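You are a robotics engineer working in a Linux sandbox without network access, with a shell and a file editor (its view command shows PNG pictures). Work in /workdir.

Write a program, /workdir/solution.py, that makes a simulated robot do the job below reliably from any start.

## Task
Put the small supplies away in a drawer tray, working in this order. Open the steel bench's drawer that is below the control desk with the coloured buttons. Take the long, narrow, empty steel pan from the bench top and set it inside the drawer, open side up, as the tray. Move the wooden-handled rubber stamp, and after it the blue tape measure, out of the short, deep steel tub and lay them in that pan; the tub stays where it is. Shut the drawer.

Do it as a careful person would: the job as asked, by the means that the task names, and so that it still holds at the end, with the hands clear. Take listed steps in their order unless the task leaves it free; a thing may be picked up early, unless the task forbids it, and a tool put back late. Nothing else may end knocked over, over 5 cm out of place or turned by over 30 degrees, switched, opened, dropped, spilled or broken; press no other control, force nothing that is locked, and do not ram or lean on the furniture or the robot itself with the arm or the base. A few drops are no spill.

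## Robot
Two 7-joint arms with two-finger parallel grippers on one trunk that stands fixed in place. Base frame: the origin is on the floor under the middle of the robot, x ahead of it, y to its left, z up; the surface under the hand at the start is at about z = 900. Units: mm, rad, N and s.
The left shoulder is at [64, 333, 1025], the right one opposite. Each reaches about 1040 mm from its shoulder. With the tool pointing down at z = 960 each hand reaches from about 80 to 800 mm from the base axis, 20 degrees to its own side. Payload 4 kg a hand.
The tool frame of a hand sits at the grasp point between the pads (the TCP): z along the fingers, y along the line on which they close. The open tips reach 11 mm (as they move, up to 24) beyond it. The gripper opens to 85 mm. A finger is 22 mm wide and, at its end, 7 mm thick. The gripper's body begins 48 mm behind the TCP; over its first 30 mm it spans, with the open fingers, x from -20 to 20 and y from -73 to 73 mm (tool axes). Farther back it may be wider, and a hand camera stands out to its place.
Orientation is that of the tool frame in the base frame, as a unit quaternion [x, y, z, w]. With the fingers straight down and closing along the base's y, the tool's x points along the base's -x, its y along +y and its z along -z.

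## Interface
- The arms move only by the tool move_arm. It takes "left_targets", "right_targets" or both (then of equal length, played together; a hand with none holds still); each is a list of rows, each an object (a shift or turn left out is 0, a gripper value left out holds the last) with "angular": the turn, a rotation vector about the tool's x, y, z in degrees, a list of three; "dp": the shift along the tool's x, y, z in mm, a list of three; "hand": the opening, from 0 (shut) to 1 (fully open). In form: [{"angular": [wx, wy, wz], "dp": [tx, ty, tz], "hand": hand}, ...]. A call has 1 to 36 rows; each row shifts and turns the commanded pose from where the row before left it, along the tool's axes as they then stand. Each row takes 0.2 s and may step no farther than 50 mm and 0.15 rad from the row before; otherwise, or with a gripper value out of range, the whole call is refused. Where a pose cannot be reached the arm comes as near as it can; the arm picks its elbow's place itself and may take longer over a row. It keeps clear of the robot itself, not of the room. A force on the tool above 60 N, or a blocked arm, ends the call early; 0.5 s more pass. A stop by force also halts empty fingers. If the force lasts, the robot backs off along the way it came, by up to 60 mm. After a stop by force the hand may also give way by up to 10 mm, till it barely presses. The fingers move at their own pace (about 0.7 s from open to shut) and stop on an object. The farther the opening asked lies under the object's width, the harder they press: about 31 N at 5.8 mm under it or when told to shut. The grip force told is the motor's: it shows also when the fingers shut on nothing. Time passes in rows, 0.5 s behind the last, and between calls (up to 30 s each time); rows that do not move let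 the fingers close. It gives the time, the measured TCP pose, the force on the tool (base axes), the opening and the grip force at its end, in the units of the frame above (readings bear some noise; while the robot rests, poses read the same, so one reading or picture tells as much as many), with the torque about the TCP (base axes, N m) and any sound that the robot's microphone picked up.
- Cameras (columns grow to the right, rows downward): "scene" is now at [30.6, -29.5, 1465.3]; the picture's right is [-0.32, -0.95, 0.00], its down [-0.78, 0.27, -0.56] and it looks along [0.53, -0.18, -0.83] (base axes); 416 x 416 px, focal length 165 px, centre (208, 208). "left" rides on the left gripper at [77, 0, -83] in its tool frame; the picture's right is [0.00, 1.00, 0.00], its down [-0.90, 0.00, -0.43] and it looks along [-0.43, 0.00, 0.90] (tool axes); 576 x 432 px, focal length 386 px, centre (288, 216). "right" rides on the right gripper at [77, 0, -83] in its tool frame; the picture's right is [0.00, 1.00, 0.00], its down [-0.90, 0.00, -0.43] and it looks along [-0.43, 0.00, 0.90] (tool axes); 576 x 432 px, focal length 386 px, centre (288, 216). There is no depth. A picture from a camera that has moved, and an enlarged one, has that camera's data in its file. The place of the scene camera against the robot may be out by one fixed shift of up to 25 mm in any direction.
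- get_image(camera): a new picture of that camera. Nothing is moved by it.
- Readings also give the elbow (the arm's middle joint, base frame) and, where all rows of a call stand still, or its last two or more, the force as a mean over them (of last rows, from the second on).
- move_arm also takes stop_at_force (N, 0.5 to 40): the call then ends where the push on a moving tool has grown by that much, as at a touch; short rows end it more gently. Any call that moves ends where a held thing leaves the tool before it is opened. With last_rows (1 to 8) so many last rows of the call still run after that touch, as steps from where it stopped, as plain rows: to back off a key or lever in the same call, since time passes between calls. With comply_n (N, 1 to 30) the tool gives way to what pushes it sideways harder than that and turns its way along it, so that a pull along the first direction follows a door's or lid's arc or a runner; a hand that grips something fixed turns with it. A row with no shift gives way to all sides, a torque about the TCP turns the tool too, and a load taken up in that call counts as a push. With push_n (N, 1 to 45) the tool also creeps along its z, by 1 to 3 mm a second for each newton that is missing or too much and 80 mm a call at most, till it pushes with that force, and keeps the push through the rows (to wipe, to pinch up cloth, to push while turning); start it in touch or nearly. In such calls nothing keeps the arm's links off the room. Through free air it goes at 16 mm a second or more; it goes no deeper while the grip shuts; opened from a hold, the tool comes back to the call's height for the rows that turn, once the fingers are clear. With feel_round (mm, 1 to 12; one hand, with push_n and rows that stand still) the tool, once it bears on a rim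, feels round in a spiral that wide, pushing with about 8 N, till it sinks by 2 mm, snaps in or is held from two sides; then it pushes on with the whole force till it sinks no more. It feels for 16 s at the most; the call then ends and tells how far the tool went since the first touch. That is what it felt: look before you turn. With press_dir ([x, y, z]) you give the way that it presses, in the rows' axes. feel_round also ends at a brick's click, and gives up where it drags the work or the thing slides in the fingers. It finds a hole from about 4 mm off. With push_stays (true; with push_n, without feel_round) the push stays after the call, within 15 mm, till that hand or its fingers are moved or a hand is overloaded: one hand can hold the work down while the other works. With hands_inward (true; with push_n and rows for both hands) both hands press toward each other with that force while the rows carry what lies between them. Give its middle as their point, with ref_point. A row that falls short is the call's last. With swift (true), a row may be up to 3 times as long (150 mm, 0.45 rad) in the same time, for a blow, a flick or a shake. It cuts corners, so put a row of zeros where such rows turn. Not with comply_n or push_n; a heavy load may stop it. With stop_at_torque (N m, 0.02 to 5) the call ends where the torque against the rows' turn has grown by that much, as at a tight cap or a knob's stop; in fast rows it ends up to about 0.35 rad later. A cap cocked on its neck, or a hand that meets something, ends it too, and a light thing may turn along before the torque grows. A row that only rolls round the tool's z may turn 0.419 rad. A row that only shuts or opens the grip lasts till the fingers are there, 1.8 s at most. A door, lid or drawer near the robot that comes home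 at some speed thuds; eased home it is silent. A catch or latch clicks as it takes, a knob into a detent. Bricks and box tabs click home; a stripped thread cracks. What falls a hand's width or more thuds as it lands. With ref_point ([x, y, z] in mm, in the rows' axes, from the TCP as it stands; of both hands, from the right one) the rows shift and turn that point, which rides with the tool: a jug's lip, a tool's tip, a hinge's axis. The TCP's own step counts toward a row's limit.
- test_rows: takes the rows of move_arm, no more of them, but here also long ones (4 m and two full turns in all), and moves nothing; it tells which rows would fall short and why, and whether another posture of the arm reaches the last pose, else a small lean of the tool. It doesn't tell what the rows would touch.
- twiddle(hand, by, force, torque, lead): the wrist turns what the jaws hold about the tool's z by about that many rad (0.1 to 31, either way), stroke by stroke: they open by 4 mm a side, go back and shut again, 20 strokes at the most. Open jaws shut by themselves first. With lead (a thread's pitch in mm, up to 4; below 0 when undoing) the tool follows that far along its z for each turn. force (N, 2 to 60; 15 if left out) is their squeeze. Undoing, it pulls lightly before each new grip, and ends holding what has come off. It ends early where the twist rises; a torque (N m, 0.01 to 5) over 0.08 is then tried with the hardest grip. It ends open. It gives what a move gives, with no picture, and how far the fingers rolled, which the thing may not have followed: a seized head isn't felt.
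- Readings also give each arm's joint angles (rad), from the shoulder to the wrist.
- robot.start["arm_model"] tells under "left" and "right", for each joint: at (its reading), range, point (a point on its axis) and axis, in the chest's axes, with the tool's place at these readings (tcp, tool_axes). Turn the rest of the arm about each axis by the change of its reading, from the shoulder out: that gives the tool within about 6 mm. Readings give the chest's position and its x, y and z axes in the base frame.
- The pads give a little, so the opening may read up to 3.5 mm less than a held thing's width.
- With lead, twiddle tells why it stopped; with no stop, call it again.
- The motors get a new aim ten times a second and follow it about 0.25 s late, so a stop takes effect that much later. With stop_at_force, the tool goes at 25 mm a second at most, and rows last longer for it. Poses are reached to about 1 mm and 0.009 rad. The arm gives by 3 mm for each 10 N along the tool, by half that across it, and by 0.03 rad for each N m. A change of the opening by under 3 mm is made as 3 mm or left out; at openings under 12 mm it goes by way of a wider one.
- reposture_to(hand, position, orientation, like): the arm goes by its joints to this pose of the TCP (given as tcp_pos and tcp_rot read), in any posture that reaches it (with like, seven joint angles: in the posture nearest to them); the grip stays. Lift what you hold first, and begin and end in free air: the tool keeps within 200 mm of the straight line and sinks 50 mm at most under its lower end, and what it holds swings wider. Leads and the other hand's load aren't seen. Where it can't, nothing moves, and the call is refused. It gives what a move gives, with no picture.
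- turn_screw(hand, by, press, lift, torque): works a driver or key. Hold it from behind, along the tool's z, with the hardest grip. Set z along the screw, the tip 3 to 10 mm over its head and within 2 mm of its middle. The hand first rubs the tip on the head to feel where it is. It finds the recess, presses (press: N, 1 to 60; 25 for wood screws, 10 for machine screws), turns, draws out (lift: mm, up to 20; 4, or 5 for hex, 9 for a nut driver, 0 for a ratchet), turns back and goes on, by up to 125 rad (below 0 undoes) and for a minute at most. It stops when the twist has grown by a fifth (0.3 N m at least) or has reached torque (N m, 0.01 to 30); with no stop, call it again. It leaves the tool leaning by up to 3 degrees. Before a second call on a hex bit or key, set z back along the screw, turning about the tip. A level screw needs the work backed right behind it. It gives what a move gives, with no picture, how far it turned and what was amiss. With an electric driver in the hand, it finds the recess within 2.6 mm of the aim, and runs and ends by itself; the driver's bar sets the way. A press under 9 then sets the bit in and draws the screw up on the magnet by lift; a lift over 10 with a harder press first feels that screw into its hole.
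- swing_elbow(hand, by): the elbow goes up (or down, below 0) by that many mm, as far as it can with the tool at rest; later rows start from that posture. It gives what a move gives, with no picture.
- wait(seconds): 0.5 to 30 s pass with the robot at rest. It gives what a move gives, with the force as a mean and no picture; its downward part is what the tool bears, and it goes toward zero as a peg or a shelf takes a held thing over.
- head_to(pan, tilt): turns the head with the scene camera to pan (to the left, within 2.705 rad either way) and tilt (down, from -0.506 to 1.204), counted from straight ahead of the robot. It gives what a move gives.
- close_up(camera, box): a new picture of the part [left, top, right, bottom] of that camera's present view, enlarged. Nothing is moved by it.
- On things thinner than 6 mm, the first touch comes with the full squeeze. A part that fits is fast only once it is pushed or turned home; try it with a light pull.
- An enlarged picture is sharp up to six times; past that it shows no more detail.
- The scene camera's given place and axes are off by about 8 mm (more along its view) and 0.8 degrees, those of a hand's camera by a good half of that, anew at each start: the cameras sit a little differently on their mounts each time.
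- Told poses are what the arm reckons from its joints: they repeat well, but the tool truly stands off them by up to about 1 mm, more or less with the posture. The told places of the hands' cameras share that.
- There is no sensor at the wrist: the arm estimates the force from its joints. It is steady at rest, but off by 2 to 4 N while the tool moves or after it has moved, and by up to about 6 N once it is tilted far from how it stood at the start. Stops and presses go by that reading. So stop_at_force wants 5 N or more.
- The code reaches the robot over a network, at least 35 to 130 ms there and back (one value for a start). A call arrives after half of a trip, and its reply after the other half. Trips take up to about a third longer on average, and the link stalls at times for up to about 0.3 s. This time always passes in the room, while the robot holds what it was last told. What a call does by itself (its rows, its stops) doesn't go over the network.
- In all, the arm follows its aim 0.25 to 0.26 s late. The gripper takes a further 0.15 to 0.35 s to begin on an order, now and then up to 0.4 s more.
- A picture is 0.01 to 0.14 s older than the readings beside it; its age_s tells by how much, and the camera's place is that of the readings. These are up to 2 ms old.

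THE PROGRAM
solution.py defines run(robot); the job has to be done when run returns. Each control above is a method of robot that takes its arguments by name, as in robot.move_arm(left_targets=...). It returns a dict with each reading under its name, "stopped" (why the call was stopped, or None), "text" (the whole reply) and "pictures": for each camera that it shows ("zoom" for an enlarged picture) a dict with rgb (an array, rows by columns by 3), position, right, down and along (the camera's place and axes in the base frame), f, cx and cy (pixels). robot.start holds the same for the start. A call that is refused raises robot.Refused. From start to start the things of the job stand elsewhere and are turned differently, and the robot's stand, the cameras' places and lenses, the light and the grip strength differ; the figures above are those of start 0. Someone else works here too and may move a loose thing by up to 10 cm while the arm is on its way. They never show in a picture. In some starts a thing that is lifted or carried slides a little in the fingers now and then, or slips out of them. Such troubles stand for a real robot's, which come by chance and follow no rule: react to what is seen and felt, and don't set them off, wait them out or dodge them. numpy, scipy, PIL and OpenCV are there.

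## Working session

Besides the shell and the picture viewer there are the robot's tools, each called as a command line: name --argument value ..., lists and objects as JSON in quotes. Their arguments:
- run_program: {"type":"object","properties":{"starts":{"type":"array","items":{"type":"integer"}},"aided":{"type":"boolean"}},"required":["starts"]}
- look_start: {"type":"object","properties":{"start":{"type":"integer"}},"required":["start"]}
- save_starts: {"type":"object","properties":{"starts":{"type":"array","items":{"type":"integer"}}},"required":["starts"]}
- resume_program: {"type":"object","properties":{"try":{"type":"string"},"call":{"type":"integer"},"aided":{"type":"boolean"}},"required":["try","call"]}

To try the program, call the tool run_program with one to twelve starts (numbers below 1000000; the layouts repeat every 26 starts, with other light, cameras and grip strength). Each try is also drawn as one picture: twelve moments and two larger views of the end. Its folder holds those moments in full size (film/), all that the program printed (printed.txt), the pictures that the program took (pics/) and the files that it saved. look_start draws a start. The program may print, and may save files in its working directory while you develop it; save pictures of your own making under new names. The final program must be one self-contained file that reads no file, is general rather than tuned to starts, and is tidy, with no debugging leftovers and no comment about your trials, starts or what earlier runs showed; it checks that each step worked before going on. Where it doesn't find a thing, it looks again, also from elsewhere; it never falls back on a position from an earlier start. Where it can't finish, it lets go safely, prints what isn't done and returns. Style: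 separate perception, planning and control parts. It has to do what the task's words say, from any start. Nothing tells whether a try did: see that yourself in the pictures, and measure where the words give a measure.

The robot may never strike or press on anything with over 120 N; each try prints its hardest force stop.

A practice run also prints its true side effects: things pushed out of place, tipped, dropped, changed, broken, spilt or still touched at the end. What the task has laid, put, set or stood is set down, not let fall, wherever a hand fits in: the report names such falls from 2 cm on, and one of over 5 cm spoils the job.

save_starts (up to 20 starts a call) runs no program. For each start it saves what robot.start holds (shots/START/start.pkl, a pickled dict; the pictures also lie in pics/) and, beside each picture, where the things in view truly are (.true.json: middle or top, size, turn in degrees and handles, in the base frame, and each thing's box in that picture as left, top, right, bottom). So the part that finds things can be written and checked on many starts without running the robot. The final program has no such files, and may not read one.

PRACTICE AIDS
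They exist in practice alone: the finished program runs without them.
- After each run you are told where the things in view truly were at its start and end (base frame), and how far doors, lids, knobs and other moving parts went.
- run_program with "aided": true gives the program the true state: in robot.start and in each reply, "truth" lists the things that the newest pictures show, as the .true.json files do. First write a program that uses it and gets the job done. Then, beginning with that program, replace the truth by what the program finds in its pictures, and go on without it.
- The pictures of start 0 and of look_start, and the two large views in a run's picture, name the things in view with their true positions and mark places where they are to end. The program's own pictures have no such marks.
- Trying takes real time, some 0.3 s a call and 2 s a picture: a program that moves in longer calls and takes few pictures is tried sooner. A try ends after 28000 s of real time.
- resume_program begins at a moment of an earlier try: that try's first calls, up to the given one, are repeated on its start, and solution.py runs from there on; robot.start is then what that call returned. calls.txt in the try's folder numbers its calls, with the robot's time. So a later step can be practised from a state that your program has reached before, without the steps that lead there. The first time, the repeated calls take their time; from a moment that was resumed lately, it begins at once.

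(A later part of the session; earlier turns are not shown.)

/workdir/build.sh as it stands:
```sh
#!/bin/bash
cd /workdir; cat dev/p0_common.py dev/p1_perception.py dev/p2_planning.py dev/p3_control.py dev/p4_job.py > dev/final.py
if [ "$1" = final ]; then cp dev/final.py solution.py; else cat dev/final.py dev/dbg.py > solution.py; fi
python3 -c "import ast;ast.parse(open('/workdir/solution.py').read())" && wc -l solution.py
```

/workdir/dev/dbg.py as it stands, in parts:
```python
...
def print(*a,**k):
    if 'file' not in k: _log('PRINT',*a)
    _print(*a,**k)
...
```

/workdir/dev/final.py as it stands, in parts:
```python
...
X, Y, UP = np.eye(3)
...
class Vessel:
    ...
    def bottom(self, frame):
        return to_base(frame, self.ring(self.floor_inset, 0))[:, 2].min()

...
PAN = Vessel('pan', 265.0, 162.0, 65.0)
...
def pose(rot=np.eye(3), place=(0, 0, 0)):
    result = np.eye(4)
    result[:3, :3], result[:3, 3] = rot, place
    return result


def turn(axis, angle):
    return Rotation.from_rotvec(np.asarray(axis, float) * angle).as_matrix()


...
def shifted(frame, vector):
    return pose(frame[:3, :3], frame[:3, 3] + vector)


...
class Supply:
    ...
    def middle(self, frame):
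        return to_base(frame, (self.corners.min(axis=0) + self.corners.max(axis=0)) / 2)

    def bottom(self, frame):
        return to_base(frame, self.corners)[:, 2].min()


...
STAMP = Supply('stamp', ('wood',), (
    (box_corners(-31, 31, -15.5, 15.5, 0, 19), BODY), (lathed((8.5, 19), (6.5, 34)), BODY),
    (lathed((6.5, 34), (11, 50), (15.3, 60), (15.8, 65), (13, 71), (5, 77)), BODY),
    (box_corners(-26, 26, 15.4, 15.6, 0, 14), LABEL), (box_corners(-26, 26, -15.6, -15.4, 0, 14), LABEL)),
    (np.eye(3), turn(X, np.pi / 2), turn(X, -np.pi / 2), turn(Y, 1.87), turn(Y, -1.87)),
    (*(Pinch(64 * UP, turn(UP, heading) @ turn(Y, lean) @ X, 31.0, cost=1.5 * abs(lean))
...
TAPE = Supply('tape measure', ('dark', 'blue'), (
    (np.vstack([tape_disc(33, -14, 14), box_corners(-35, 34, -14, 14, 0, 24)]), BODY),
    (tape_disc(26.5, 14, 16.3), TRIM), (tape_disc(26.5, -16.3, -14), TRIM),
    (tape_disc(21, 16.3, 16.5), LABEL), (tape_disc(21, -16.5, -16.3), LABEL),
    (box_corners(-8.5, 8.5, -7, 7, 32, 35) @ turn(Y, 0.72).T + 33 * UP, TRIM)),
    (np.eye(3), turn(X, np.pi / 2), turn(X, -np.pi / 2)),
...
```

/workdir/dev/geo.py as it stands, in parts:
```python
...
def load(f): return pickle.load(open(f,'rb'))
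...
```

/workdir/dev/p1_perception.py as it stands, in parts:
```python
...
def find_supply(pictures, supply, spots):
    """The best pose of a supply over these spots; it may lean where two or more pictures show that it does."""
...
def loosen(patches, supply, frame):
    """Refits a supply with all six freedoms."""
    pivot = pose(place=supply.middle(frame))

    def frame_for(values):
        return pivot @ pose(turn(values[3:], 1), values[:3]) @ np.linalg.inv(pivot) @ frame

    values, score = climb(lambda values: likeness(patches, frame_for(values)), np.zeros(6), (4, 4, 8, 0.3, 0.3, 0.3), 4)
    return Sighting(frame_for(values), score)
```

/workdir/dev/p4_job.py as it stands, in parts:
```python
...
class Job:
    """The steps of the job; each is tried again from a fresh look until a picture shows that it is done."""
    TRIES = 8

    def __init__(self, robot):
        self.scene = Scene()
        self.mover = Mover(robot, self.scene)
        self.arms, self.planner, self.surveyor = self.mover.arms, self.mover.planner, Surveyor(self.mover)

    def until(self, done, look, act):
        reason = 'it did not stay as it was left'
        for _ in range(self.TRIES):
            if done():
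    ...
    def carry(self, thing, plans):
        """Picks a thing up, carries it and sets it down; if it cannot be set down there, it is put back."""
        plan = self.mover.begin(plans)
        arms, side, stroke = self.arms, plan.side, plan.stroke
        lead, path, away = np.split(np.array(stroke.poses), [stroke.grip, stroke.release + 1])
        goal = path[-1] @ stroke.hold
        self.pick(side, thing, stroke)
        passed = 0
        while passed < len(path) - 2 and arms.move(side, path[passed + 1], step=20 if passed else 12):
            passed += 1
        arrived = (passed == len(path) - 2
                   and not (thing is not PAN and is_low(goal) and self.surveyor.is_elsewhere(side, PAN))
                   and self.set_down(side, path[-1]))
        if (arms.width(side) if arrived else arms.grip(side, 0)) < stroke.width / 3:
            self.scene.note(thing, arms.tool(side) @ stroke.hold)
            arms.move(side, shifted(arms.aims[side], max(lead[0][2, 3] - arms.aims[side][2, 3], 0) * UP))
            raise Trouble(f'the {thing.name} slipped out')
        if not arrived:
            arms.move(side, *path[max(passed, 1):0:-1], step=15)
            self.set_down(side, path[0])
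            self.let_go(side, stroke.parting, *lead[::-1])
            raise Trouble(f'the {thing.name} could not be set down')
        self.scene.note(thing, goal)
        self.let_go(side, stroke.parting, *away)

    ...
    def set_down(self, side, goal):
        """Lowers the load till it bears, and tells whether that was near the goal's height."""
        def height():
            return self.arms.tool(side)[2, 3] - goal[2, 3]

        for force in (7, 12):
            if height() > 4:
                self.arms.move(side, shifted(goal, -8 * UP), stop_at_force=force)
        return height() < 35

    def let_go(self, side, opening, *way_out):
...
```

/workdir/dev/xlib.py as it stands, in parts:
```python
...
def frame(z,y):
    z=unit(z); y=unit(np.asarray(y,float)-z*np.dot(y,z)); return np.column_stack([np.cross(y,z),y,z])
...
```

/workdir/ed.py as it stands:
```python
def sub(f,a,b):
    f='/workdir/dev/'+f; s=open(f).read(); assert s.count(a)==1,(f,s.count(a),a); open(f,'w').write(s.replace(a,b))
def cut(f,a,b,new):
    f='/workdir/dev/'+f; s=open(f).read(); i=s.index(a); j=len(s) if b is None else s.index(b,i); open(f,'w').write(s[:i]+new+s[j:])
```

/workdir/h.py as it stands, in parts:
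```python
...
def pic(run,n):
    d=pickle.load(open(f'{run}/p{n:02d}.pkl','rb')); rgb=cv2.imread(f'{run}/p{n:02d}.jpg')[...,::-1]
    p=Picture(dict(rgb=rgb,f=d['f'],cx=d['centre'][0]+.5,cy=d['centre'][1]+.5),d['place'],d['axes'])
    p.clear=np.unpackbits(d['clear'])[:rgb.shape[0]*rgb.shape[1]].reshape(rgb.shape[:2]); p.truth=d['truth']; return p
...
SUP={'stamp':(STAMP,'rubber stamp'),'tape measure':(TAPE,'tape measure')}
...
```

View /workdir/view_a.png

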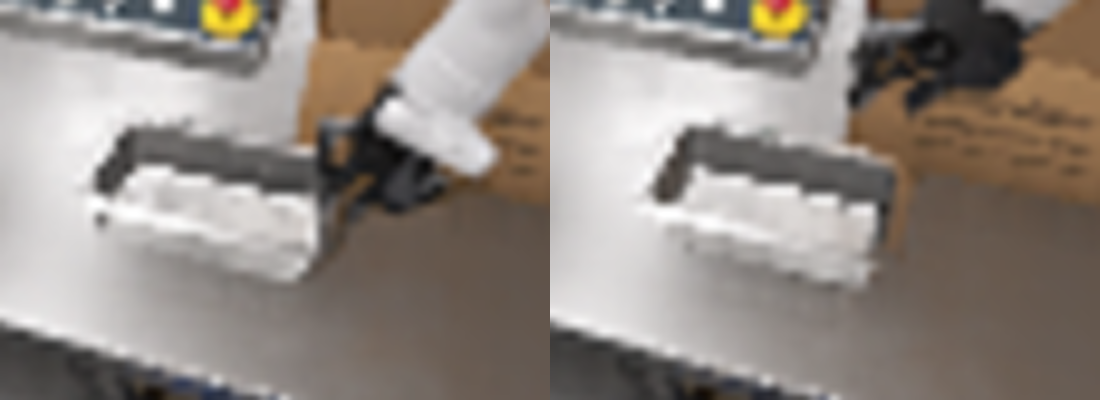

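```bash
cd /workdir && python3 - <<'E'
import re,glob
n=0
for f in sorted(glob.glob('runs/0[12]*/log.txt')):
    if f<'runs/017': continue
    for l in open(f):
        r=re.search(r'find (.*) \[(\d+, \d+)\] score ([0-9.]+) .* err \[(.*)\] yaw (\S+) tilt (\d+)/(\d+)',l)
        if r and float(r.group(3))>0.48:
            n+=1; e=[float(x) for x in r.group(4).split(',')]
            if abs(e[2])>3 or max(abs(e[0]),abs(e[1]))>4 or abs(int(r.group(6))-int(r.group(7)))>5 or 8<int(r.group(7))<80: print(f[5:-8],l.strip()[14:150])
print(n)
E
```

```text
017_start13 find tape measure [22, 23] score 0.73 [821.6, -85.8, 944.0] err [-2.4, 2.2, 7.0] yaw -0.4 tilt 2/1 1.1s
017_start18 ind tape measure [18, 19] score 0.51 [341.7, -66.9, 768.0] err [-446.3, -13.9, -169.0] yaw -42.1 tilt 0/1 1.0s
018_start25 ind stamp [20, 21] score 0.77 [549.2, 22.3, 759.5] err [-1.8, -0.7, -18.5] yaw 0.0 tilt 0/0 1.8s
021_start57 find stamp [27, 28] score 0.50 [820.8, -60.0, 915.8] err [31.8, 13.0, -4.2] yaw 31.7 tilt 90/89 1.8s
021_start57 find stamp [30, 31] score 0.65 [786.8, -73.5, 911.8] err [-2.2, -0.5, -8.2] yaw -0.4 tilt 90/89 1.7s
021_start57 find stamp [33, 34] score 0.65 [787.0, -73.4, 909.8] err [-2.0, -0.4, -10.2] yaw -0.4 tilt 90/89 1.7s
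029_start23 ind stamp [13, 14] score 0.71 [802.9, -137.7, 928.5] err [-0.1, 0.3, -14.5] yaw -0.8 tilt 0/0 1.7s
434
```

```bash
cd /workdir && python3 - <<'E'
from ed import *
sub('p1_perception.py','''    """Refits a supply with all six freedoms."""''','''    """Refits a supply with all six freedoms; it cannot sink into what it rests on."""''')
sub('p1_perception.py','''        return pivot @ pose(turn(values[3:], 1), values[:3]) @ np.linalg.inv(pivot) @ frame
''','''        moved = pivot @ pose(turn(values[3:], 1), values[:3]) @ np.linalg.inv(pivot) @ frame
        return shifted(moved, max(supply.bottom(frame) - supply.bottom(moved), 0) * UP)
''')
sub('p4_job.py','''                   and self.set_down(side, path[-1]))''','''                   and self.set_down(side, path[-1]) < self.SAG[thing])''')
sub('p4_job.py','''    TRIES = 8
''','''    TRIES = 8
    SAG = {PAN: 60, STAMP: 35, TAPE: 35}    # how much too low a load may hang after sliding or tilting in the fingers
''')
sub('p4_job.py','''"""Lowers the load till it bears, and tells whether that was near the goal's height."""''','''"""Lowers the load till it bears, and tells how far above the goal that was."""''')
sub('p4_job.py','''        return height() < 35
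''','''        return height()
''')
E
./build.sh; cat > t19.py <<'E'
exec(open('h.py').read())
cv2.setNumThreads(1)
for run,ns in (('017_start13',[22,23]),('018_start25',[20,21]),('021_start57',[27,28]),('021_start57',[30,31]),('021_start57',[33,34]),('029_start23',[13,14])):
    run='runs/'+run
    for f in pickle.load(open(run+'/fits.pkl','rb')):
        if f[0] in SUP and f[1]==ns and f[-1]>0.48:
            sup,nm=SUP[f[0]]; P=[pic(run,n) for n in ns]; r=find_supply(P,sup,f[2].astype(float)); t=P[-1].truth[nm]
            print(run,f[0],f'{f[-1]:.2f}->{r.score:.2f}',np.round(sup.middle(r.frame)-t['centre'],1),round(np.degrees(np.arccos(min(r.frame[2,2],1)))),t['tilt'])
E
python3 t19.py
```

```text
1927 solution.py
runs/017_start13 tape measure 0.73->0.65 [-1.4  0.7  0. ] 0 1
runs/018_start25 stamp 0.77->0.70 [-3.3 -2.2 -0.5] 0 0
runs/021_start57 stamp 0.50->0.50 [31.8 13.  -4.2] 90 89
runs/021_start57 tape measure 0.66->0.64 [-0.9 -0.4  0. ] 0 1
runs/021_start57 stamp 0.65->0.59 [-3.7 -1.4 -0.2] 90 89
runs/021_start57 tape measure 0.64->0.63 [-0.8 -0.4  0. ] 0 1
runs/021_start57 stamp 0.65->0.56 [-0.4  0.1 -0.2] 90 89
runs/021_start57 tape measure 0.57->0.57 [-0.4 -0.5  0. ] 0 1
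runs/029_start23 stamp 0.71->0.63 [-0.1 -1.7 -0.5] 0 0
runs/029_start23 tape measure 0.59->0.58 [-0.1  0.3  0. ] 0 1
```

```bash
cd /workdir && ./build.sh final && diff dev/good_028.py solution.py; awk 'length>120' solution.py | wc -l; python3 -m pyflakes solution.py 2>&1 | head; cp solution.py dev/good_030.py
```

```text
1829 solution.py
509a510,515
> def follow_vessel(pictures, vessel, frame):
>     """Refits a vessel; a straight stretch of rim fits anywhere along itself, so the known place is preferred."""
>     near, far = (find_outline(pictures, rim_outline(vessel), frame, *scope) for scope in ((3, 0), (105, 0.3)))
>     return far if far.score > near.score + 0.12 else near
> 
> 
661c667
<     """Refits a supply with all six freedoms."""
---
>     """Refits a supply with all six freedoms; it cannot sink into what it rests on."""
665c671,672
<         return pivot @ pose(turn(values[3:], 1), values[:3]) @ np.linalg.inv(pivot) @ frame
---
>         moved = pivot @ pose(turn(values[3:], 1), values[:3]) @ np.linalg.inv(pivot) @ frame
>         return shifted(moved, max(supply.bottom(frame) - supply.bottom(moved), 0) * UP)
842c849
<     """Points on a held thing (hold is its pose in the tool frame), but for those near what it stands on."""
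---
>     """Balls that cover a held thing (hold is its pose in the tool frame); a flange cannot pass between them."""
844,845c851,852
<         rings = (0, thing.height), (thing.flange, thing.height - 8), (thing.floor_inset - 3, 12)
<         points = np.vstack([resample(thing.ring(inset, z), 22)[0] for inset, z in rings])
---
>         wall = np.linspace((thing.flange, thing.height - 7, 5), (thing.floor_inset - 3, 14, 5), 6)
>         rings = [(resample(thing.ring(inset, z), 22)[0], radius) for inset, z, radius in ((0, thing.height, 0), *wall)]
847,848c854,855
<         points = thing.corners[::2]
<     return np.column_stack([to_base(hold, points), np.zeros(len(points))])
---
>         rings = [(thing.corners[::2], 0)]
>     return np.vstack([np.insert(to_base(hold, points), 3, radius, axis=1) for points, radius in rings])
1636c1643
<             sighting = find_outline([picture], rim_outline(thing), frame, 105, 0.3)
---
>             sighting = follow_vessel([picture], thing, frame)
1652a1660
>     SAG = {PAN: 60, STAMP: 35, TAPE: 35}    # how much too low a load may hang after sliding or tilting in the fingers
1765c1773
<                    and self.set_down(side, path[-1]))
---
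>                    and self.set_down(side, path[-1]) < self.SAG[thing])
1793c1801
<         """Lowers the load till it bears, and tells whether that was near the goal's height."""
---
>         """Lowers the load till it bears, and tells how far above the goal that was."""
1800c1808
<         return height() < 35
---
>         return height()
0
python3.13: No module named pyflakes
```

run_program --starts '[5224,5202,5220,5205,5206,5208,5212,5214,5223,5225,5213,5215]'

```text
start 5224: the program ran to its end; ended at 365 s after 162 calls; force stops 0; side effects: none; picture: runs/030_start5224/film.png
truly, at the start (base frame, mm): stationery drawer middle [697.0, -315.0, 771.0], slid to 0.0 (shut 0.0, open 380.0); small steel pan middle [410.0, -518.0, 932.0], turned -166.0 degrees; rubber stamp middle [838.0, -173.0, 943.0], turned -135.0 degrees; small pan top [410.0, -518.0, 904.0], turned -166.0 degrees; tape measure middle [788.0, -123.0, 937.0], turned -135.0 degrees; front flap of the packing case middle [540.0, -688.0, 1141.0], turned to 100.0 degrees (shut 0.0, open 125.0)
truly, at the end (base frame, mm): stationery drawer middle [697.0, -315.0, 771.0], slid to -0.0 (shut 0.0, open 380.0); small steel pan middle [744.0, -251.0, 767.0], turned -135.0 degrees; rubber stamp middle [787.0, -208.0, 778.0], turned -129.0 degrees; tape measure middle [708.0, -287.0, 772.0], turned -135.0 degrees; front flap of the packing case middle [540.0, -688.0, 1141.0], turned to 100.0 degrees (shut 0.0, open 125.0)
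truly, parts that move: stationery drawer slides from 0 (shut) to 380 (open) mm: 0 at the start, 0 to 333.7 on the way, -0 at the end; front flap of the packing case turns from 0 (shut) to 125 (open) degrees: 100 at the start, 100 to 100 on the way, 100 at the end; left flap of the packing case turns from 0 (shut) to 125 (open) degrees: 100 at the start, 100 to 100 on the way, 100 at the end; emergency stop slides from 0 (shut) to 9 (open) mm: 0 at the start, 0 to 0 on the way, 0 at the end; right flap of the packing case turns from 0 (shut) to 125 (open) degrees: 100 at the start, 100 to 100 on the way, 100 at the end; reset button slides from 0 (shut) to 5 (open) mm: -0 at the start, -0 to -0 on the way, -0 at the end; stop button slides from 0 (shut) to 5 (open) mm: -0 at the start, -0 to -0 on the way, -0 at the end; jog button slides from 0 (shut) to 5 (open) mm: -0 at the start, -0 to -0 on the way, -0 at the end

start 5202: the program ran to its end; ended at 405 s after 189 calls; force stops 0; side effects: none; picture: runs/030_start5202/film.png
truly, at the start (base frame, mm): stationery drawer middle [662.0, -209.0, 771.0], slid to 0.0 (shut 0.0, open 380.0); small steel pan middle [612.0, -254.0, 932.0], turned -153.0 degrees; rubber stamp middle [803.0, -67.0, 943.0], turned -135.0 degrees; small pan top [612.0, -254.0, 904.0], turned -153.0 degrees; tape measure middle [753.0, -17.0, 937.0], turned -135.0 degrees; front flap of the packing case middle [504.0, -582.0, 1141.0], turned to 100.0 degrees (shut 0.0, open 125.0)
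truly, at the end (base frame, mm): stationery drawer middle [662.0, -209.0, 771.0], slid to -0.0 (shut 0.0, open 380.0); small steel pan middle [701.0, -150.0, 767.0], turned -135.0 degrees; rubber stamp middle [741.0, -108.0, 778.0], turned -130.0 degrees; tape measure middle [665.0, -186.0, 772.0], turned -135.0 degrees; front flap of the packing case middle [504.0, -582.0, 1141.0], turned to 100.0 degrees (shut 0.0, open 125.0); right flap of the packing case middle [504.0, -818.0, 1137.0], turned to 100.0 degrees (shut 0.0, open 125.0)
truly, parts that move: stationery drawer slides from 0 (shut) to 380 (open) mm: 0 at the start, 0 to 283.1 on the way, -0 at the end; front flap of the packing case turns from 0 (shut) to 125 (open) degrees: 100 at the start, 100 to 100 on the way, 100 at the end; right flap of the packing case turns from 0 (shut) to 125 (open) degrees: 100 at the start, 100 to 100 on the way, 100 at the end; left flap of the packing case turns from 0 (shut) to 125 (open) degrees: 100 at the start, 100 to 100 on the way, 100 at the end; emergency stop slides from 0 (shut) to 9 (open) mm: 0 at the start, 0 to 0 on the way, 0 at the end; count zero button slides from 0 (shut) to 5 (open) mm: -0 at the start, -0 to -0 on the way, -0 at the end; jog button slides from 0 (shut) to 5 (open) mm: -0 at the start, -0 to -0 on the way, -0 at the end; mode switch turns from 0 (shut) to 100 (open) degrees: -0 at the start, -0 to -0 on the way, -0 at the end
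Trying again, as the tape measure slipped out.

start 5220: the program ran to its end; ended at 359 s after 160 calls; force stops 0; side effects: none; picture: runs/030_start5220/film.png
truly, at the start (base frame, mm): stationery drawer middle [810.0, 132.0, 771.0], slid to 0.0 (shut 0.0, open 380.0); small steel pan middle [834.0, 64.0, 932.0], turned -28.0 degrees; rubber stamp middle [668.0, 273.0, 943.0], turned -45.0 degrees; small pan top [834.0, 64.0, 904.0], turned -28.0 degrees; tape measure middle [619.0, 223.0, 937.0], turned -45.0 degrees; scrap tub middle [643.0, 248.0, 940.0], turned -45.0 degrees
truly, at the end (base frame, mm): stationery drawer middle [810.0, 132.0, 771.0], slid to -0.0 (shut 0.0, open 380.0); small steel pan middle [809.0, 237.0, 767.0], turned -46.0 degrees; rubber stamp middle [772.0, 274.0, 778.0], turned -45.0 degrees; tape measure middle [845.0, 199.0, 772.0], turned -46.0 degrees
truly, parts that move: stationery drawer slides from 0 (shut) to 380 (open) mm: 0 at the start, 0 to 335.3 on the way, -0 at the end; start button slides from 0 (shut) to 5 (open) mm: -0 at the start, -0 to -0 on the way, -0 at the end; stop button slides from 0 (shut) to 5 (open) mm: -0 at the start, -0 to -0 on the way, -0 at the end; reset button slides from 0 (shut) to 5 (open) mm: -0 at the start, -0 to -0 on the way, -0 at the end; speed dial turns from 0 (shut) to 100 (open) degrees: 50 at the start, 50 to 50 on the way, 50 at the end; jog button slides from 0 (shut) to 5 (open) mm: -0 at the start, -0 to -0 on the way, -0 at the end; front flap of the packing case turns from 0 (shut) to 125 (open) degrees: 100 at the start, 100 to 100 on the way, 100 at the end; left flap of the packing case turns from 0 (shut) to 125 (open) degrees: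 100 at the start, 100 to 100 on the way, 100 at the end

start 5205: the program ran to its end; ended at 385 s after 169 calls; force stops 0; side effects: none; picture: runs/030_start5205/film.png
truly, at the start (base frame, mm): stationery drawer middle [627.0, -245.0, 771.0], slid to 0.0 (shut 0.0, open 380.0); small steel pan middle [687.0, -361.0, 932.0], turned -64.0 degrees; rubber stamp middle [767.0, -102.0, 943.0], turned -135.0 degrees; small pan top [687.0, -361.0, 904.0], turned -64.0 degrees; tape measure middle [718.0, -53.0, 937.0], turned -135.0 degrees; front flap of the packing case middle [469.0, -617.0, 1141.0], turned to 100.0 degrees (shut 0.0, open 125.0); scrap tub middle [742.0, -78.0, 940.0], turned -135.0 degrees
truly, at the end (base frame, mm): stationery drawer middle [627.0, -245.0, 771.0], slid to -0.0 (shut 0.0, open 380.0); small steel pan middle [652.0, -177.0, 767.0], turned 45.0 degrees; rubber stamp middle [688.0, -140.0, 778.0], turned -134.0 degrees; tape measure middle [618.0, -215.0, 772.0], turned -135.0 degrees; front flap of the packing case middle [469.0, -617.0, 1141.0], turned to 100.0 degrees (shut 0.0, open 125.0); right flap of the packing case middle [469.0, -854.0, 1137.0], turned to 100.0 degrees (shut 0.0, open 125.0)
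truly, parts that move: stationery drawer slides from 0 (shut) to 380 (open) mm: 0 at the start, 0 to 232.7 on the way, -0 at the end; front flap of the packing case turns from 0 (shut) to 125 (open) degrees: 100 at the start, 100 to 100 on the way, 100 at the end; right flap of the packing case turns from 0 (shut) to 125 (open) degrees: 100 at the start, 100 to 100 on the way, 100 at the end; left flap of the packing case turns from 0 (shut) to 125 (open) degrees: 100 at the start, 100 to 100 on the way, 100 at the end; reset button slides from 0 (shut) to 5 (open) mm: -0 at the start, -0 to -0 on the way, -0 at the end; stop button slides from 0 (shut) to 5 (open) mm: -0 at the start, -0 to -0 on the way, -0 at the end; jog button slides from 0 (shut) to 5 (open) mm: -0 at the start, -0 to -0 on the way, -0 at the end; count zero button slides from 0 (shut) to 5 (open) mm: -0 at the start, -0 to -0 on the way, -0 at the end

start 5206: the program ran to its end; ended at 322 s after 143 calls; force stops 0; side effects: none; picture: runs/030_start5206/film.png
truly, at the start (base frame, mm): stationery drawer middle [740.0, 132.0, 771.0], slid to 0.0 (shut 0.0, open 380.0); small steel pan middle [779.0, 132.0, 932.0], turned -140.0 degrees; rubber stamp middle [598.0, 272.0, 943.0], turned -45.0 degrees; small pan top [779.0, 132.0, 904.0], turned -140.0 degrees; tape measure middle [548.0, 223.0, 937.0], turned -45.0 degrees; scrap tub middle [573.0, 247.0, 940.0], turned -45.0 degrees
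truly, at the end (base frame, mm): stationery drawer middle [740.0, 132.0, 771.0], slid to -0.0 (shut 0.0, open 380.0); small steel pan middle [677.0, 174.0, 767.0], turned -45.0 degrees; rubber stamp middle [640.0, 210.0, 778.0], turned -44.0 degrees; tape measure middle [715.0, 137.0, 772.0], turned -90.0 degrees
truly, parts that move: stationery drawer slides from 0 (shut) to 380 (open) mm: 0 at the start, 0 to 336.2 on the way, -0 at the end; stop button slides from 0 (shut) to 5 (open) mm: -0 at the start, -0 to -0 on the way, -0 at the end; reset button slides from 0 (shut) to 5 (open) mm: -0 at the start, -0 to -0 on the way, -0 at the end; jog button slides from 0 (shut) to 5 (open) mm: -0 at the start, -0 to -0 on the way, -0 at the end; speed dial turns from 0 (shut) to 100 (open) degrees: 50 at the start, 50 to 50 on the way, 50 at the end; left flap of the packing case turns from 0 (shut) to 125 (open) degrees: 100 at the start, 100 to 100 on the way, 100 at the end; emergency stop slides from 0 (shut) to 9 (open) mm: 0 at the start, 0 to 0 on the way, 0 at the end; count zero button slides from 0 (shut) to 5 (open) mm: -0 at the start, -0 to -0 on the way, -0 at the end

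start 5208: the program ran to its end; ended at 384 s after 173 calls; force stops 0; side effects: none; picture: runs/030_start5208/film.png
truly, at the start (base frame, mm): stationery drawer middle [697.0, -245.0, 771.0], slid to 0.0 (shut 0.0, open 380.0); small steel pan middle [715.0, -327.0, 932.0], turned 155.0 degrees; rubber stamp middle [838.0, -102.0, 943.0], turned -135.0 degrees; small pan top [715.0, -327.0, 904.0], turned 155.0 degrees; tape measure middle [788.0, -53.0, 937.0], turned -135.0 degrees
truly, at the end (base frame, mm): stationery drawer middle [697.0, -245.0, 771.0], slid to -0.0 (shut 0.0, open 380.0); small steel pan middle [735.0, -184.0, 767.0], turned -135.0 degrees; rubber stamp middle [779.0, -143.0, 778.0], turned -131.0 degrees; tape measure middle [699.0, -220.0, 772.0], turned -135.0 degrees; front flap of the packing case middle [540.0, -617.0, 1141.0], turned to 100.0 degrees (shut 0.0, open 125.0)
truly, parts that move: stationery drawer slides from 0 (shut) to 380 (open) mm: 0 at the start, 0 to 332.4 on the way, -0 at the end; front flap of the packing case turns from 0 (shut) to 125 (open) degrees: 100 at the start, 100 to 100 on the way, 100 at the end; right flap of the packing case turns from 0 (shut) to 125 (open) degrees: 100 at the start, 100 to 100 on the way, 100 at the end; left flap of the packing case turns from 0 (shut) to 125 (open) degrees: 100 at the start, 100 to 100 on the way, 100 at the end; emergency stop slides from 0 (shut) to 9 (open) mm: 0 at the start, 0 to 0 on the way, 0 at the end; count zero button slides from 0 (shut) to 5 (open) mm: -0 at the start, -0 to -0 on the way, -0 at the end; jog button slides from 0 (shut) to 5 (open) mm: -0 at the start, -0 to -0 on the way, -0 at the end;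 reset button slides from 0 (shut) to 5 (open) mm: -0 at the start, -0 to -0 on the way, -0 at the end

start 5212: the program ran to its end; ended at 470 s after 218 calls; force stops 0; side effects: tape measure was dropped, not set down; tape measure was let fall 8 cm into its place; picture: runs/030_start5212/film.png
truly, at the start (base frame, mm): stationery drawer middle [697.0, -245.0, 771.0], slid to 0.0 (shut 0.0, open 380.0); small steel pan middle [700.0, -303.0, 932.0], turned 137.0 degrees; rubber stamp middle [838.0, -103.0, 943.0], turned -135.0 degrees; small pan top [700.0, -303.0, 904.0], turned 137.0 degrees; tape measure middle [788.0, -53.0, 937.0], turned -135.0 degrees; front flap of the packing case middle [539.0, -617.0, 1141.0], turned to 100.0 degrees (shut 0.0, open 125.0)
truly, at the end (base frame, mm): stationery drawer middle [464.0, -12.0, 771.0], slid to 329.7 (shut 0.0, open 380.0); small steel pan middle [503.0, 50.0, 768.0], turned -135.0 degrees; inside of the stationery drawer top [506.0, -53.0, 735.0], turned -135.0 degrees; rubber stamp middle [545.0, 93.0, 778.0], turned -126.0 degrees; small pan top [503.0, 50.0, 739.0], turned -135.0 degrees; tape measure middle [825.0, -29.0, 920.0], turned -179.0 degrees; front flap of the packing case middle [539.0, -617.0, 1141.0], turned to 100.0 degrees (shut 0.0, open 125.0)
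truly, parts that move: stationery drawer slides from 0 (shut) to 380 (open) mm: 0 at the start, 0 to 329.7 on the way, 329.7 at the end; front flap of the packing case turns from 0 (shut) to 125 (open) degrees: 100 at the start, 100 to 100 on the way, 100 at the end; right flap of the packing case turns from 0 (shut) to 125 (open) degrees: 100 at the start, 100 to 100 on the way, 100 at the end; left flap of the packing case turns from 0 (shut) to 125 (open) degrees: 100 at the start, 100 to 100 on the way, 100 at the end; emergency stop slides from 0 (shut) to 9 (open) mm: 0 at the start, 0 to 0 on the way, 0 at the end; count zero button slides from 0 (shut) to 5 (open) mm: -0 at the start, -0 to -0 on the way, -0 at the end; jog button slides from 0 (shut) to 5 (open) mm: -0 at the start, -0 to -0 on the way, -0 at the end; reset button slides from 0 (shut) to 5 (open) mm: -0 at the start, -0 to -0 on the way, -0 at the end
Trying again, as the tape measure slipped out.
Trying again, as it is out of reach or hemmed in.
Stopped, as the tape measure was not found. Not done: lay the tape measure in the pan, shut the drawer.

start 5214: the program ran to its end; ended at 396 s after 177 calls; force stops 0; side effects: none; picture: runs/030_start5214/film.png
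truly, at the start (base frame, mm): stationery drawer middle [662.0, -280.0, 771.0], slid to 0.0 (shut 0.0, open 380.0); small steel pan middle [585.0, -272.0, 932.0], turned -33.0 degrees; rubber stamp middle [803.0, -138.0, 943.0], turned -135.0 degrees; small pan top [585.0, -272.0, 904.0], turned -33.0 degrees; tape measure middle [753.0, -88.0, 937.0], turned -135.0 degrees; front flap of the packing case middle [504.0, -652.0, 1141.0], turned to 100.0 degrees (shut 0.0, open 125.0)
truly, at the end (base frame, mm): stationery drawer middle [662.0, -280.0, 771.0], slid to 0.0 (shut 0.0, open 380.0); small steel pan middle [697.0, -222.0, 767.0], turned 46.0 degrees; rubber stamp middle [733.0, -185.0, 778.0], turned -128.0 degrees; tape measure middle [662.0, -261.0, 772.0], turned 136.0 degrees; front flap of the packing case middle [504.0, -652.0, 1141.0], turned to 100.0 degrees (shut 0.0, open 125.0)
truly, parts that move: stationery drawer slides from 0 (shut) to 380 (open) mm: 0 at the start, 0 to 280.2 on the way, 0 at the end; front flap of the packing case turns from 0 (shut) to 125 (open) degrees: 100 at the start, 100 to 100 on the way, 100 at the end; right flap of the packing case turns from 0 (shut) to 125 (open) degrees: 100 at the start, 100 to 100 on the way, 100 at the end; left flap of the packing case turns from 0 (shut) to 125 (open) degrees: 100 at the start, 100 to 100 on the way, 100 at the end; emergency stop slides from 0 (shut) to 9 (open) mm: 0 at the start, 0 to 0 on the way, 0 at the end; stop button slides from 0 (shut) to 5 (open) mm: -0 at the start, -0 to -0 on the way, -0 at the end; start button slides from 0 (shut) to 5 (open) mm: -0 at the start, -0 to -0 on the way, -0 at the end; reset button slides from 0 (shut) to 5 (open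) mm: -0 at the start, -0 to -0 on the way, -0 at the end

start 5223: the program ran to its end; ended at 359 s after 165 calls; force stops 0; side effects: none; picture: runs/030_start5223/film.png
truly, at the start (base frame, mm): stationery drawer middle [662.0, -280.0, 771.0], slid to 0.0 (shut 0.0, open 380.0); small steel pan middle [603.0, -319.0, 932.0], turned 118.0 degrees; rubber stamp middle [803.0, -138.0, 943.0], turned -135.0 degrees; small pan top [603.0, -319.0, 904.0], turned 118.0 degrees; tape measure middle [753.0, -88.0, 937.0], turned -135.0 degrees; scrap tub middle [778.0, -113.0, 940.0], turned -135.0 degrees; front flap of the packing case middle [504.0, -652.0, 1141.0], turned to 100.0 degrees (shut 0.0, open 125.0)
truly, at the end (base frame, mm): stationery drawer middle [662.0, -280.0, 771.0], slid to -0.0 (shut 0.0, open 380.0); small steel pan middle [711.0, -207.0, 767.0], turned -134.0 degrees; rubber stamp middle [748.0, -169.0, 778.0], turned -134.0 degrees; tape measure middle [676.0, -244.0, 772.0], turned 136.0 degrees; front flap of the packing case middle [504.0, -652.0, 1141.0], turned to 100.0 degrees (shut 0.0, open 125.0)
truly, parts that move: stationery drawer slides from 0 (shut) to 380 (open) mm: 0 at the start, 0 to 281.9 on the way, -0 at the end; front flap of the packing case turns from 0 (shut) to 125 (open) degrees: 100 at the start, 100 to 100 on the way, 100 at the end; right flap of the packing case turns from 0 (shut) to 125 (open) degrees: 100 at the start, 100 to 100 on the way, 100 at the end; left flap of the packing case turns from 0 (shut) to 125 (open) degrees: 100 at the start, 100 to 100 on the way, 100 at the end; reset button slides from 0 (shut) to 5 (open) mm: -0 at the start, -0 to -0 on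 the way, -0 at the end; stop button slides from 0 (shut) to 5 (open) mm: -0 at the start, -0 to -0 on the way, -0 at the end; jog button slides from 0 (shut) to 5 (open) mm: -0 at the start, -0 to -0 on the way, -0 at the end; emergency stop slides from 0 (shut) to 9 (open) mm: 0 at the start, 0 to 0 on the way, 0 at the end

start 5225: the program ran to its end; ended at 349 s after 161 calls; force stops 0; side effects: none; picture: runs/030_start5225/film.png
truly, at the start (base frame, mm): stationery drawer middle [697.0, -315.0, 771.0], slid to 0.0 (shut 0.0, open 380.0); small steel pan middle [414.0, -518.0, 932.0], turned 148.0 degrees; rubber stamp middle [838.0, -173.0, 943.0], turned -135.0 degrees; small pan top [414.0, -518.0, 904.0], turned 148.0 degrees; tape measure middle [788.0, -123.0, 937.0], turned -135.0 degrees; front flap of the packing case middle [540.0, -688.0, 1141.0], turned to 100.0 degrees (shut 0.0, open 125.0)
truly, at the end (base frame, mm): stationery drawer middle [697.0, -315.0, 771.0], slid to -0.0 (shut 0.0, open 380.0); small steel pan middle [732.0, -259.0, 767.0], turned -134.0 degrees; rubber stamp middle [774.0, -216.0, 778.0], turned -132.0 degrees; tape measure middle [695.0, -296.0, 772.0], turned 135.0 degrees; front flap of the packing case middle [540.0, -688.0, 1141.0], turned to 100.0 degrees (shut 0.0, open 125.0)
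truly, parts that move: stationery drawer slides from 0 (shut) to 380 (open) mm: 0 at the start, 0 to 332.1 on the way, -0 at the end; front flap of the packing case turns from 0 (shut) to 125 (open) degrees: 100 at the start, 100 to 100 on the way, 100 at the end; right flap of the packing case turns from 0 (shut) to 125 (open) degrees: 100 at the start, 100 to 100 on the way, 100 at the end; left flap of the packing case turns from 0 (shut) to 125 (open) degrees: 100 at the start, 100 to 100 on the way, 100 at the end; emergency stop slides from 0 (shut) to 9 (open) mm: 0 at the start, 0 to 0 on the way, 0 at the end; count zero button slides from 0 (shut) to 5 (open) mm: -0 at the start, -0 to -0 on the way, -0 at the end; reset button slides from 0 (shut) to 5 (open) mm: -0 at the start, -0 to -0 on the way, -0 at the end; stop button slides from 0 (shut) to 5 (open) mm: -0 at the start, -0 to -0 on the way, -0 at the end

start 5213: the program ran to its end; ended at 369 s after 176 calls; force stops 0; side effects: none; picture: runs/030_start5213/film.png
truly, at the start (base frame, mm): stationery drawer middle [733.0, -280.0, 771.0], slid to 0.0 (shut 0.0, open 380.0); small steel pan middle [600.0, -404.0, 932.0], turned -112.0 degrees; rubber stamp middle [873.0, -138.0, 943.0], turned -135.0 degrees; small pan top [600.0, -404.0, 904.0], turned -112.0 degrees; tape measure middle [824.0, -88.0, 937.0], turned -135.0 degrees
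truly, at the end (base frame, mm): stationery drawer middle [733.0, -280.0, 771.0], slid to -0.0 (shut 0.0, open 380.0); small steel pan middle [839.0, -277.0, 767.0], turned -135.0 degrees; rubber stamp middle [881.0, -234.0, 778.0], turned -141.0 degrees; tape measure middle [803.0, -316.0, 772.0], turned 135.0 degrees; front flap of the packing case middle [575.0, -652.0, 1141.0], turned to 100.0 degrees (shut 0.0, open 125.0)
truly, parts that move: stationery drawer slides from 0 (shut) to 380 (open) mm: 0 at the start, 0 to 335.6 on the way, -0 at the end; front flap of the packing case turns from 0 (shut) to 125 (open) degrees: 100 at the start, 100 to 100 on the way, 100 at the end; right flap of the packing case turns from 0 (shut) to 125 (open) degrees: 100 at the start, 100 to 100 on the way, 100 at the end; left flap of the packing case turns from 0 (shut) to 125 (open) degrees: 100 at the start, 100 to 100 on the way, 100 at the end; emergency stop slides from 0 (shut) to 9 (open) mm: 0 at the start, 0 to 0 on the way, 0 at the end; reset button slides from 0 (shut) to 5 (open) mm: -0 at the start, -0 to -0 on the way, -0 at the end; stop button slides from 0 (shut) to 5 (open) mm: -0 at the start, -0 to -0 on the way, -0 at the end; jog button slides from 0 (shut) to 5 (open) mm: -0 at the start, -0 to -0 on the way, -0 at the end

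start 5215: the program ran to its end; ended at 371 s after 169 calls; force stops 0; side effects: none; picture: runs/030_start5215/film.png
truly, at the start (base frame, mm): stationery drawer middle [697.0, -315.0, 771.0], slid to 0.0 (shut 0.0, open 380.0); small steel pan middle [641.0, -418.0, 932.0], turned -125.0 degrees; rubber stamp middle [838.0, -173.0, 943.0], turned -135.0 degrees; small pan top [641.0, -418.0, 904.0], turned -125.0 degrees; tape measure middle [788.0, -123.0, 937.0], turned -135.0 degrees; front flap of the packing case middle [540.0, -688.0, 1141.0], turned to 100.0 degrees (shut 0.0, open 125.0); scrap tub middle [813.0, -148.0, 940.0], turned -135.0 degrees
truly, at the end (base frame, mm): stationery drawer middle [697.0, -315.0, 771.0], slid to -0.0 (shut 0.0, open 380.0); small steel pan middle [709.0, -292.0, 767.0], turned -134.0 degrees; rubber stamp middle [749.0, -249.0, 778.0], turned -131.0 degrees; tape measure middle [673.0, -329.0, 772.0], turned -44.0 degrees; front flap of the packing case middle [540.0, -688.0, 1141.0], turned to 100.0 degrees (shut 0.0, open 125.0)
truly, parts that move: stationery drawer slides from 0 (shut) to 380 (open) mm: 0 at the start, 0 to 330.4 on the way, -0 at the end; front flap of the packing case turns from 0 (shut) to 125 (open) degrees: 100 at the start, 100 to 100 on the way, 100 at the end; left flap of the packing case turns from 0 (shut) to 125 (open) degrees: 100 at the start, 100 to 100 on the way, 100 at the end; emergency stop slides from 0 (shut) to 9 (open) mm: 0 at the start, 0 to 0 on the way, 0 at the end; count zero button slides from 0 (shut) to 5 (open) mm: -0 at the start, -0 to -0 on the way, -0 at the end; mode switch turns from 0 (shut) to 100 (open) degrees: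 -0 at the start, -0 to -0 on the way, -0 at the end; jog button slides from 0 (shut) to 5 (open) mm: -0 at the start, -0 to -0 on the way, -0 at the end; right flap of the packing case turns from 0 (shut) to 125 (open) degrees: 100 at the start, 100 to 100 on the way, 100 at the end
```

```bash
cd /workdir && cat runs/030_start5212/printed.txt; sed -n '95,170p' runs/030_start5212/calls.txt | cut -c1-200; ls runs/030_start5212/pics | grep png | tr '\n' ' '
```

```text
Trying again, as the tape measure slipped out.
Trying again, as it is out of reach or hemmed in.
Stopped, as the tape measure was not found. Not done: lay the tape measure in the pan, shut the drawer.
95 211.5 s reposture_to
96 213.3 s reposture_to
97 213.4 s get_image
98 216.7 s reposture_to
99 216.8 s get_image
100 234.4 s move_arm
101 237.0 s reposture_to
102 239.5 s reposture_to
103 242.0 s reposture_to
104 244.6 s reposture_to
105 244.6 s test_rows
106 244.7 s get_image
107 246.9 s move_arm
108 247.0 s get_image
109 249.8 s move_arm
110 251.0 s move_arm
111 251.8 s move_arm
112 253.1 s move_arm
113 254.5 s move_arm
114 256.0 s move_arm
115 257.2 s move_arm
116 259.1 s move_arm
117 262.0 s reposture_to
118 264.6 s reposture_to
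119 266.2 s move_arm
120 266.3 s get_image
121 270.7 s reposture_to
122 273.3 s reposture_to
123 273.4 s get_image
124 277.2 s reposture_to
125 277.3 s get_image
126 283.7 s move_arm
127 284.8 s reposture_to
128 284.9 s test_rows
129 285.0 s get_image
130 287.2 s move_arm
131 287.3 s get_image
132 290.1 s move_arm
133 291.8 s move_arm
134 294.3 s move_arm
135 295.0 s move_arm
136 295.8 s move_arm
137 296.8 s move_arm
138 298.8 s reposture_to
139 300.5 s reposture_to
140 302.2 s reposture_to
141 304.0 s move_arm
142 304.1 s get_image
143 307.9 s reposture_to
144 309.9 s reposture_to
145 310.0 s get_image
146 313.4 s reposture_to
147 313.5 s get_image
148 319.3 s reposture_to
149 321.4 s reposture_to
150 321.4 s get_image
151 326.0 s reposture_to
152 328.4 s reposture_to
153 330.8 s reposture_to
154 330.9 s get_image
155 336.6 s reposture_to
156 336.8 s get_image
157 340.4 s reposture_to
158 342.5 s reposture_to
159 342.5 s get_image
160 348.0 s reposture_to
161 349.9 s reposture_to
162 352.1 s reposture_to
163 354.1 s reposture_to
164 354.1 s get_image
165 357.2 s reposture_to
166 357.2 s get_image
167 363.0 s reposture_to
168 363.1 s get_image
169 365.7 s reposture_to
170 365.8 s get_image
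000_left.png 000_right.png 000_scene.png 001_scene.png 002_zoom.png 017_scene.png 018_zoom.png 023_right.png 027_right.png 052_right.png 056_right.png 059_right.png 067_right.png 070_right.png 087_right.png 090_right.png 093_right.png 098_right.png 100_right.png 108_right.png 118_right.png 120_right.png 124_right.png 126_right.png 134_right.png 137_right.png 150_right.png 153_right.png 156_right.png 160_right.png 162_right.png 174_right.png 178_right.png 180_right.png 183_right.png 188_right.png 190_right.png 193_right.png 199_right.png 201_right.png 203_right.png 205_right.png 209_right.png 211_right.png 214_right.png 218_right.png 220_right.png 223_right.png 228_right.png 230_right.png 233_right.png 239_right.png 241_right.png 243_right.png 245_right.png 248_right.png 250_right.png 253_right.png 256_right.png 
```

View /workdir/runs/030_start5212/film.png

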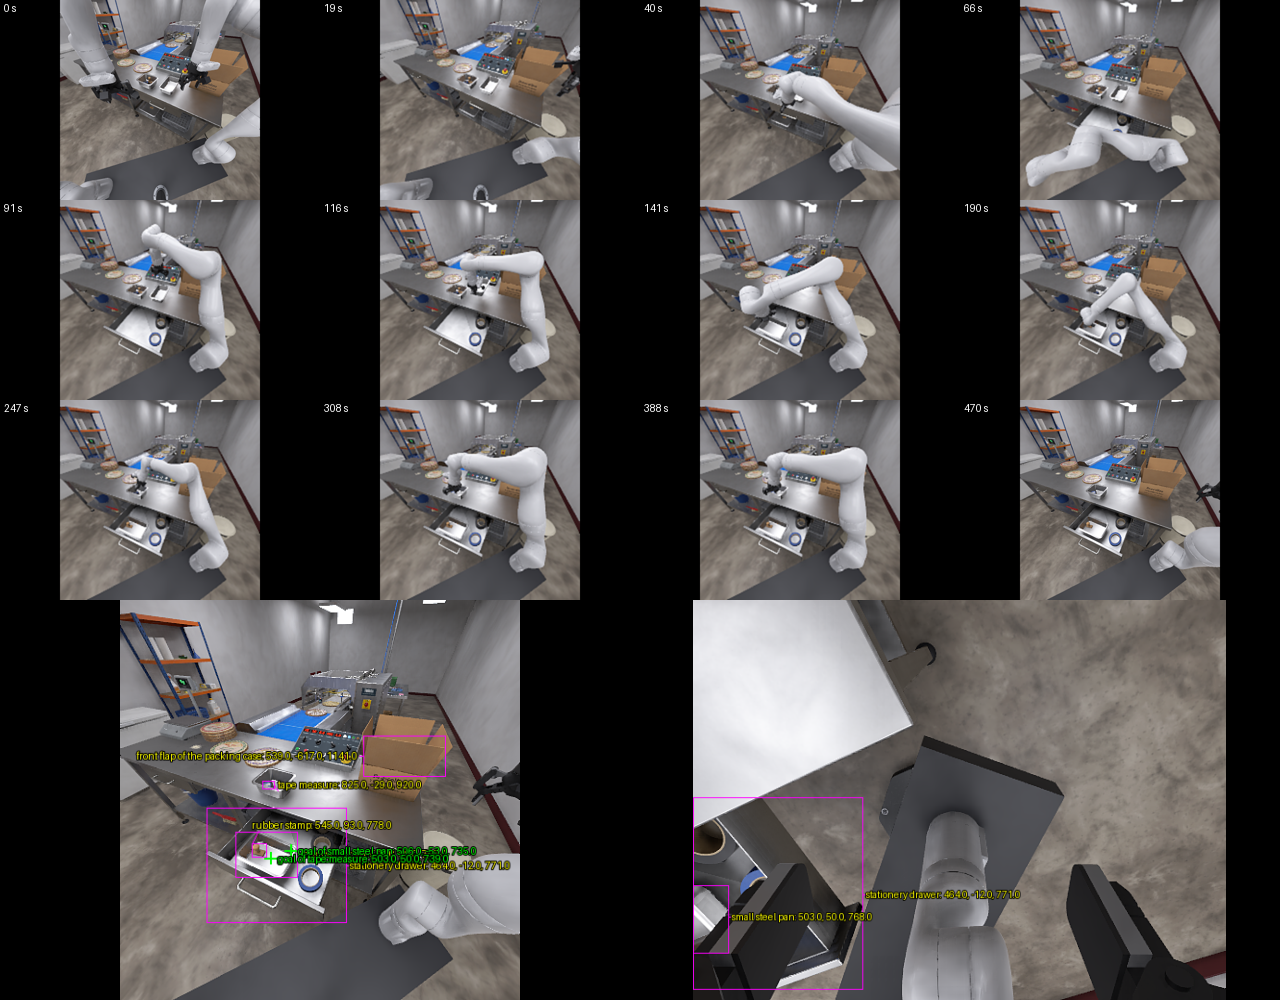

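```bash
cd /workdir && python3 - <<'E'
import cv2,numpy as np
ims=[]
for n in (137,150,153,156,160,162,174,178,180,183,188,190):
    im=cv2.resize(cv2.imread(f'runs/030_start5212/pics/{n}_right.png'),(400,300),interpolation=cv2.INTER_AREA); cv2.putText(im,str(n),(5,20),0,0.7,(0,0,255),2); ims.append(im)
cv2.imwrite('view_a.png',np.vstack([np.hstack(ims[i:i+4]) for i in (0,4,8)]))
E
./build.sh
```

```text
1927 solution.py
```

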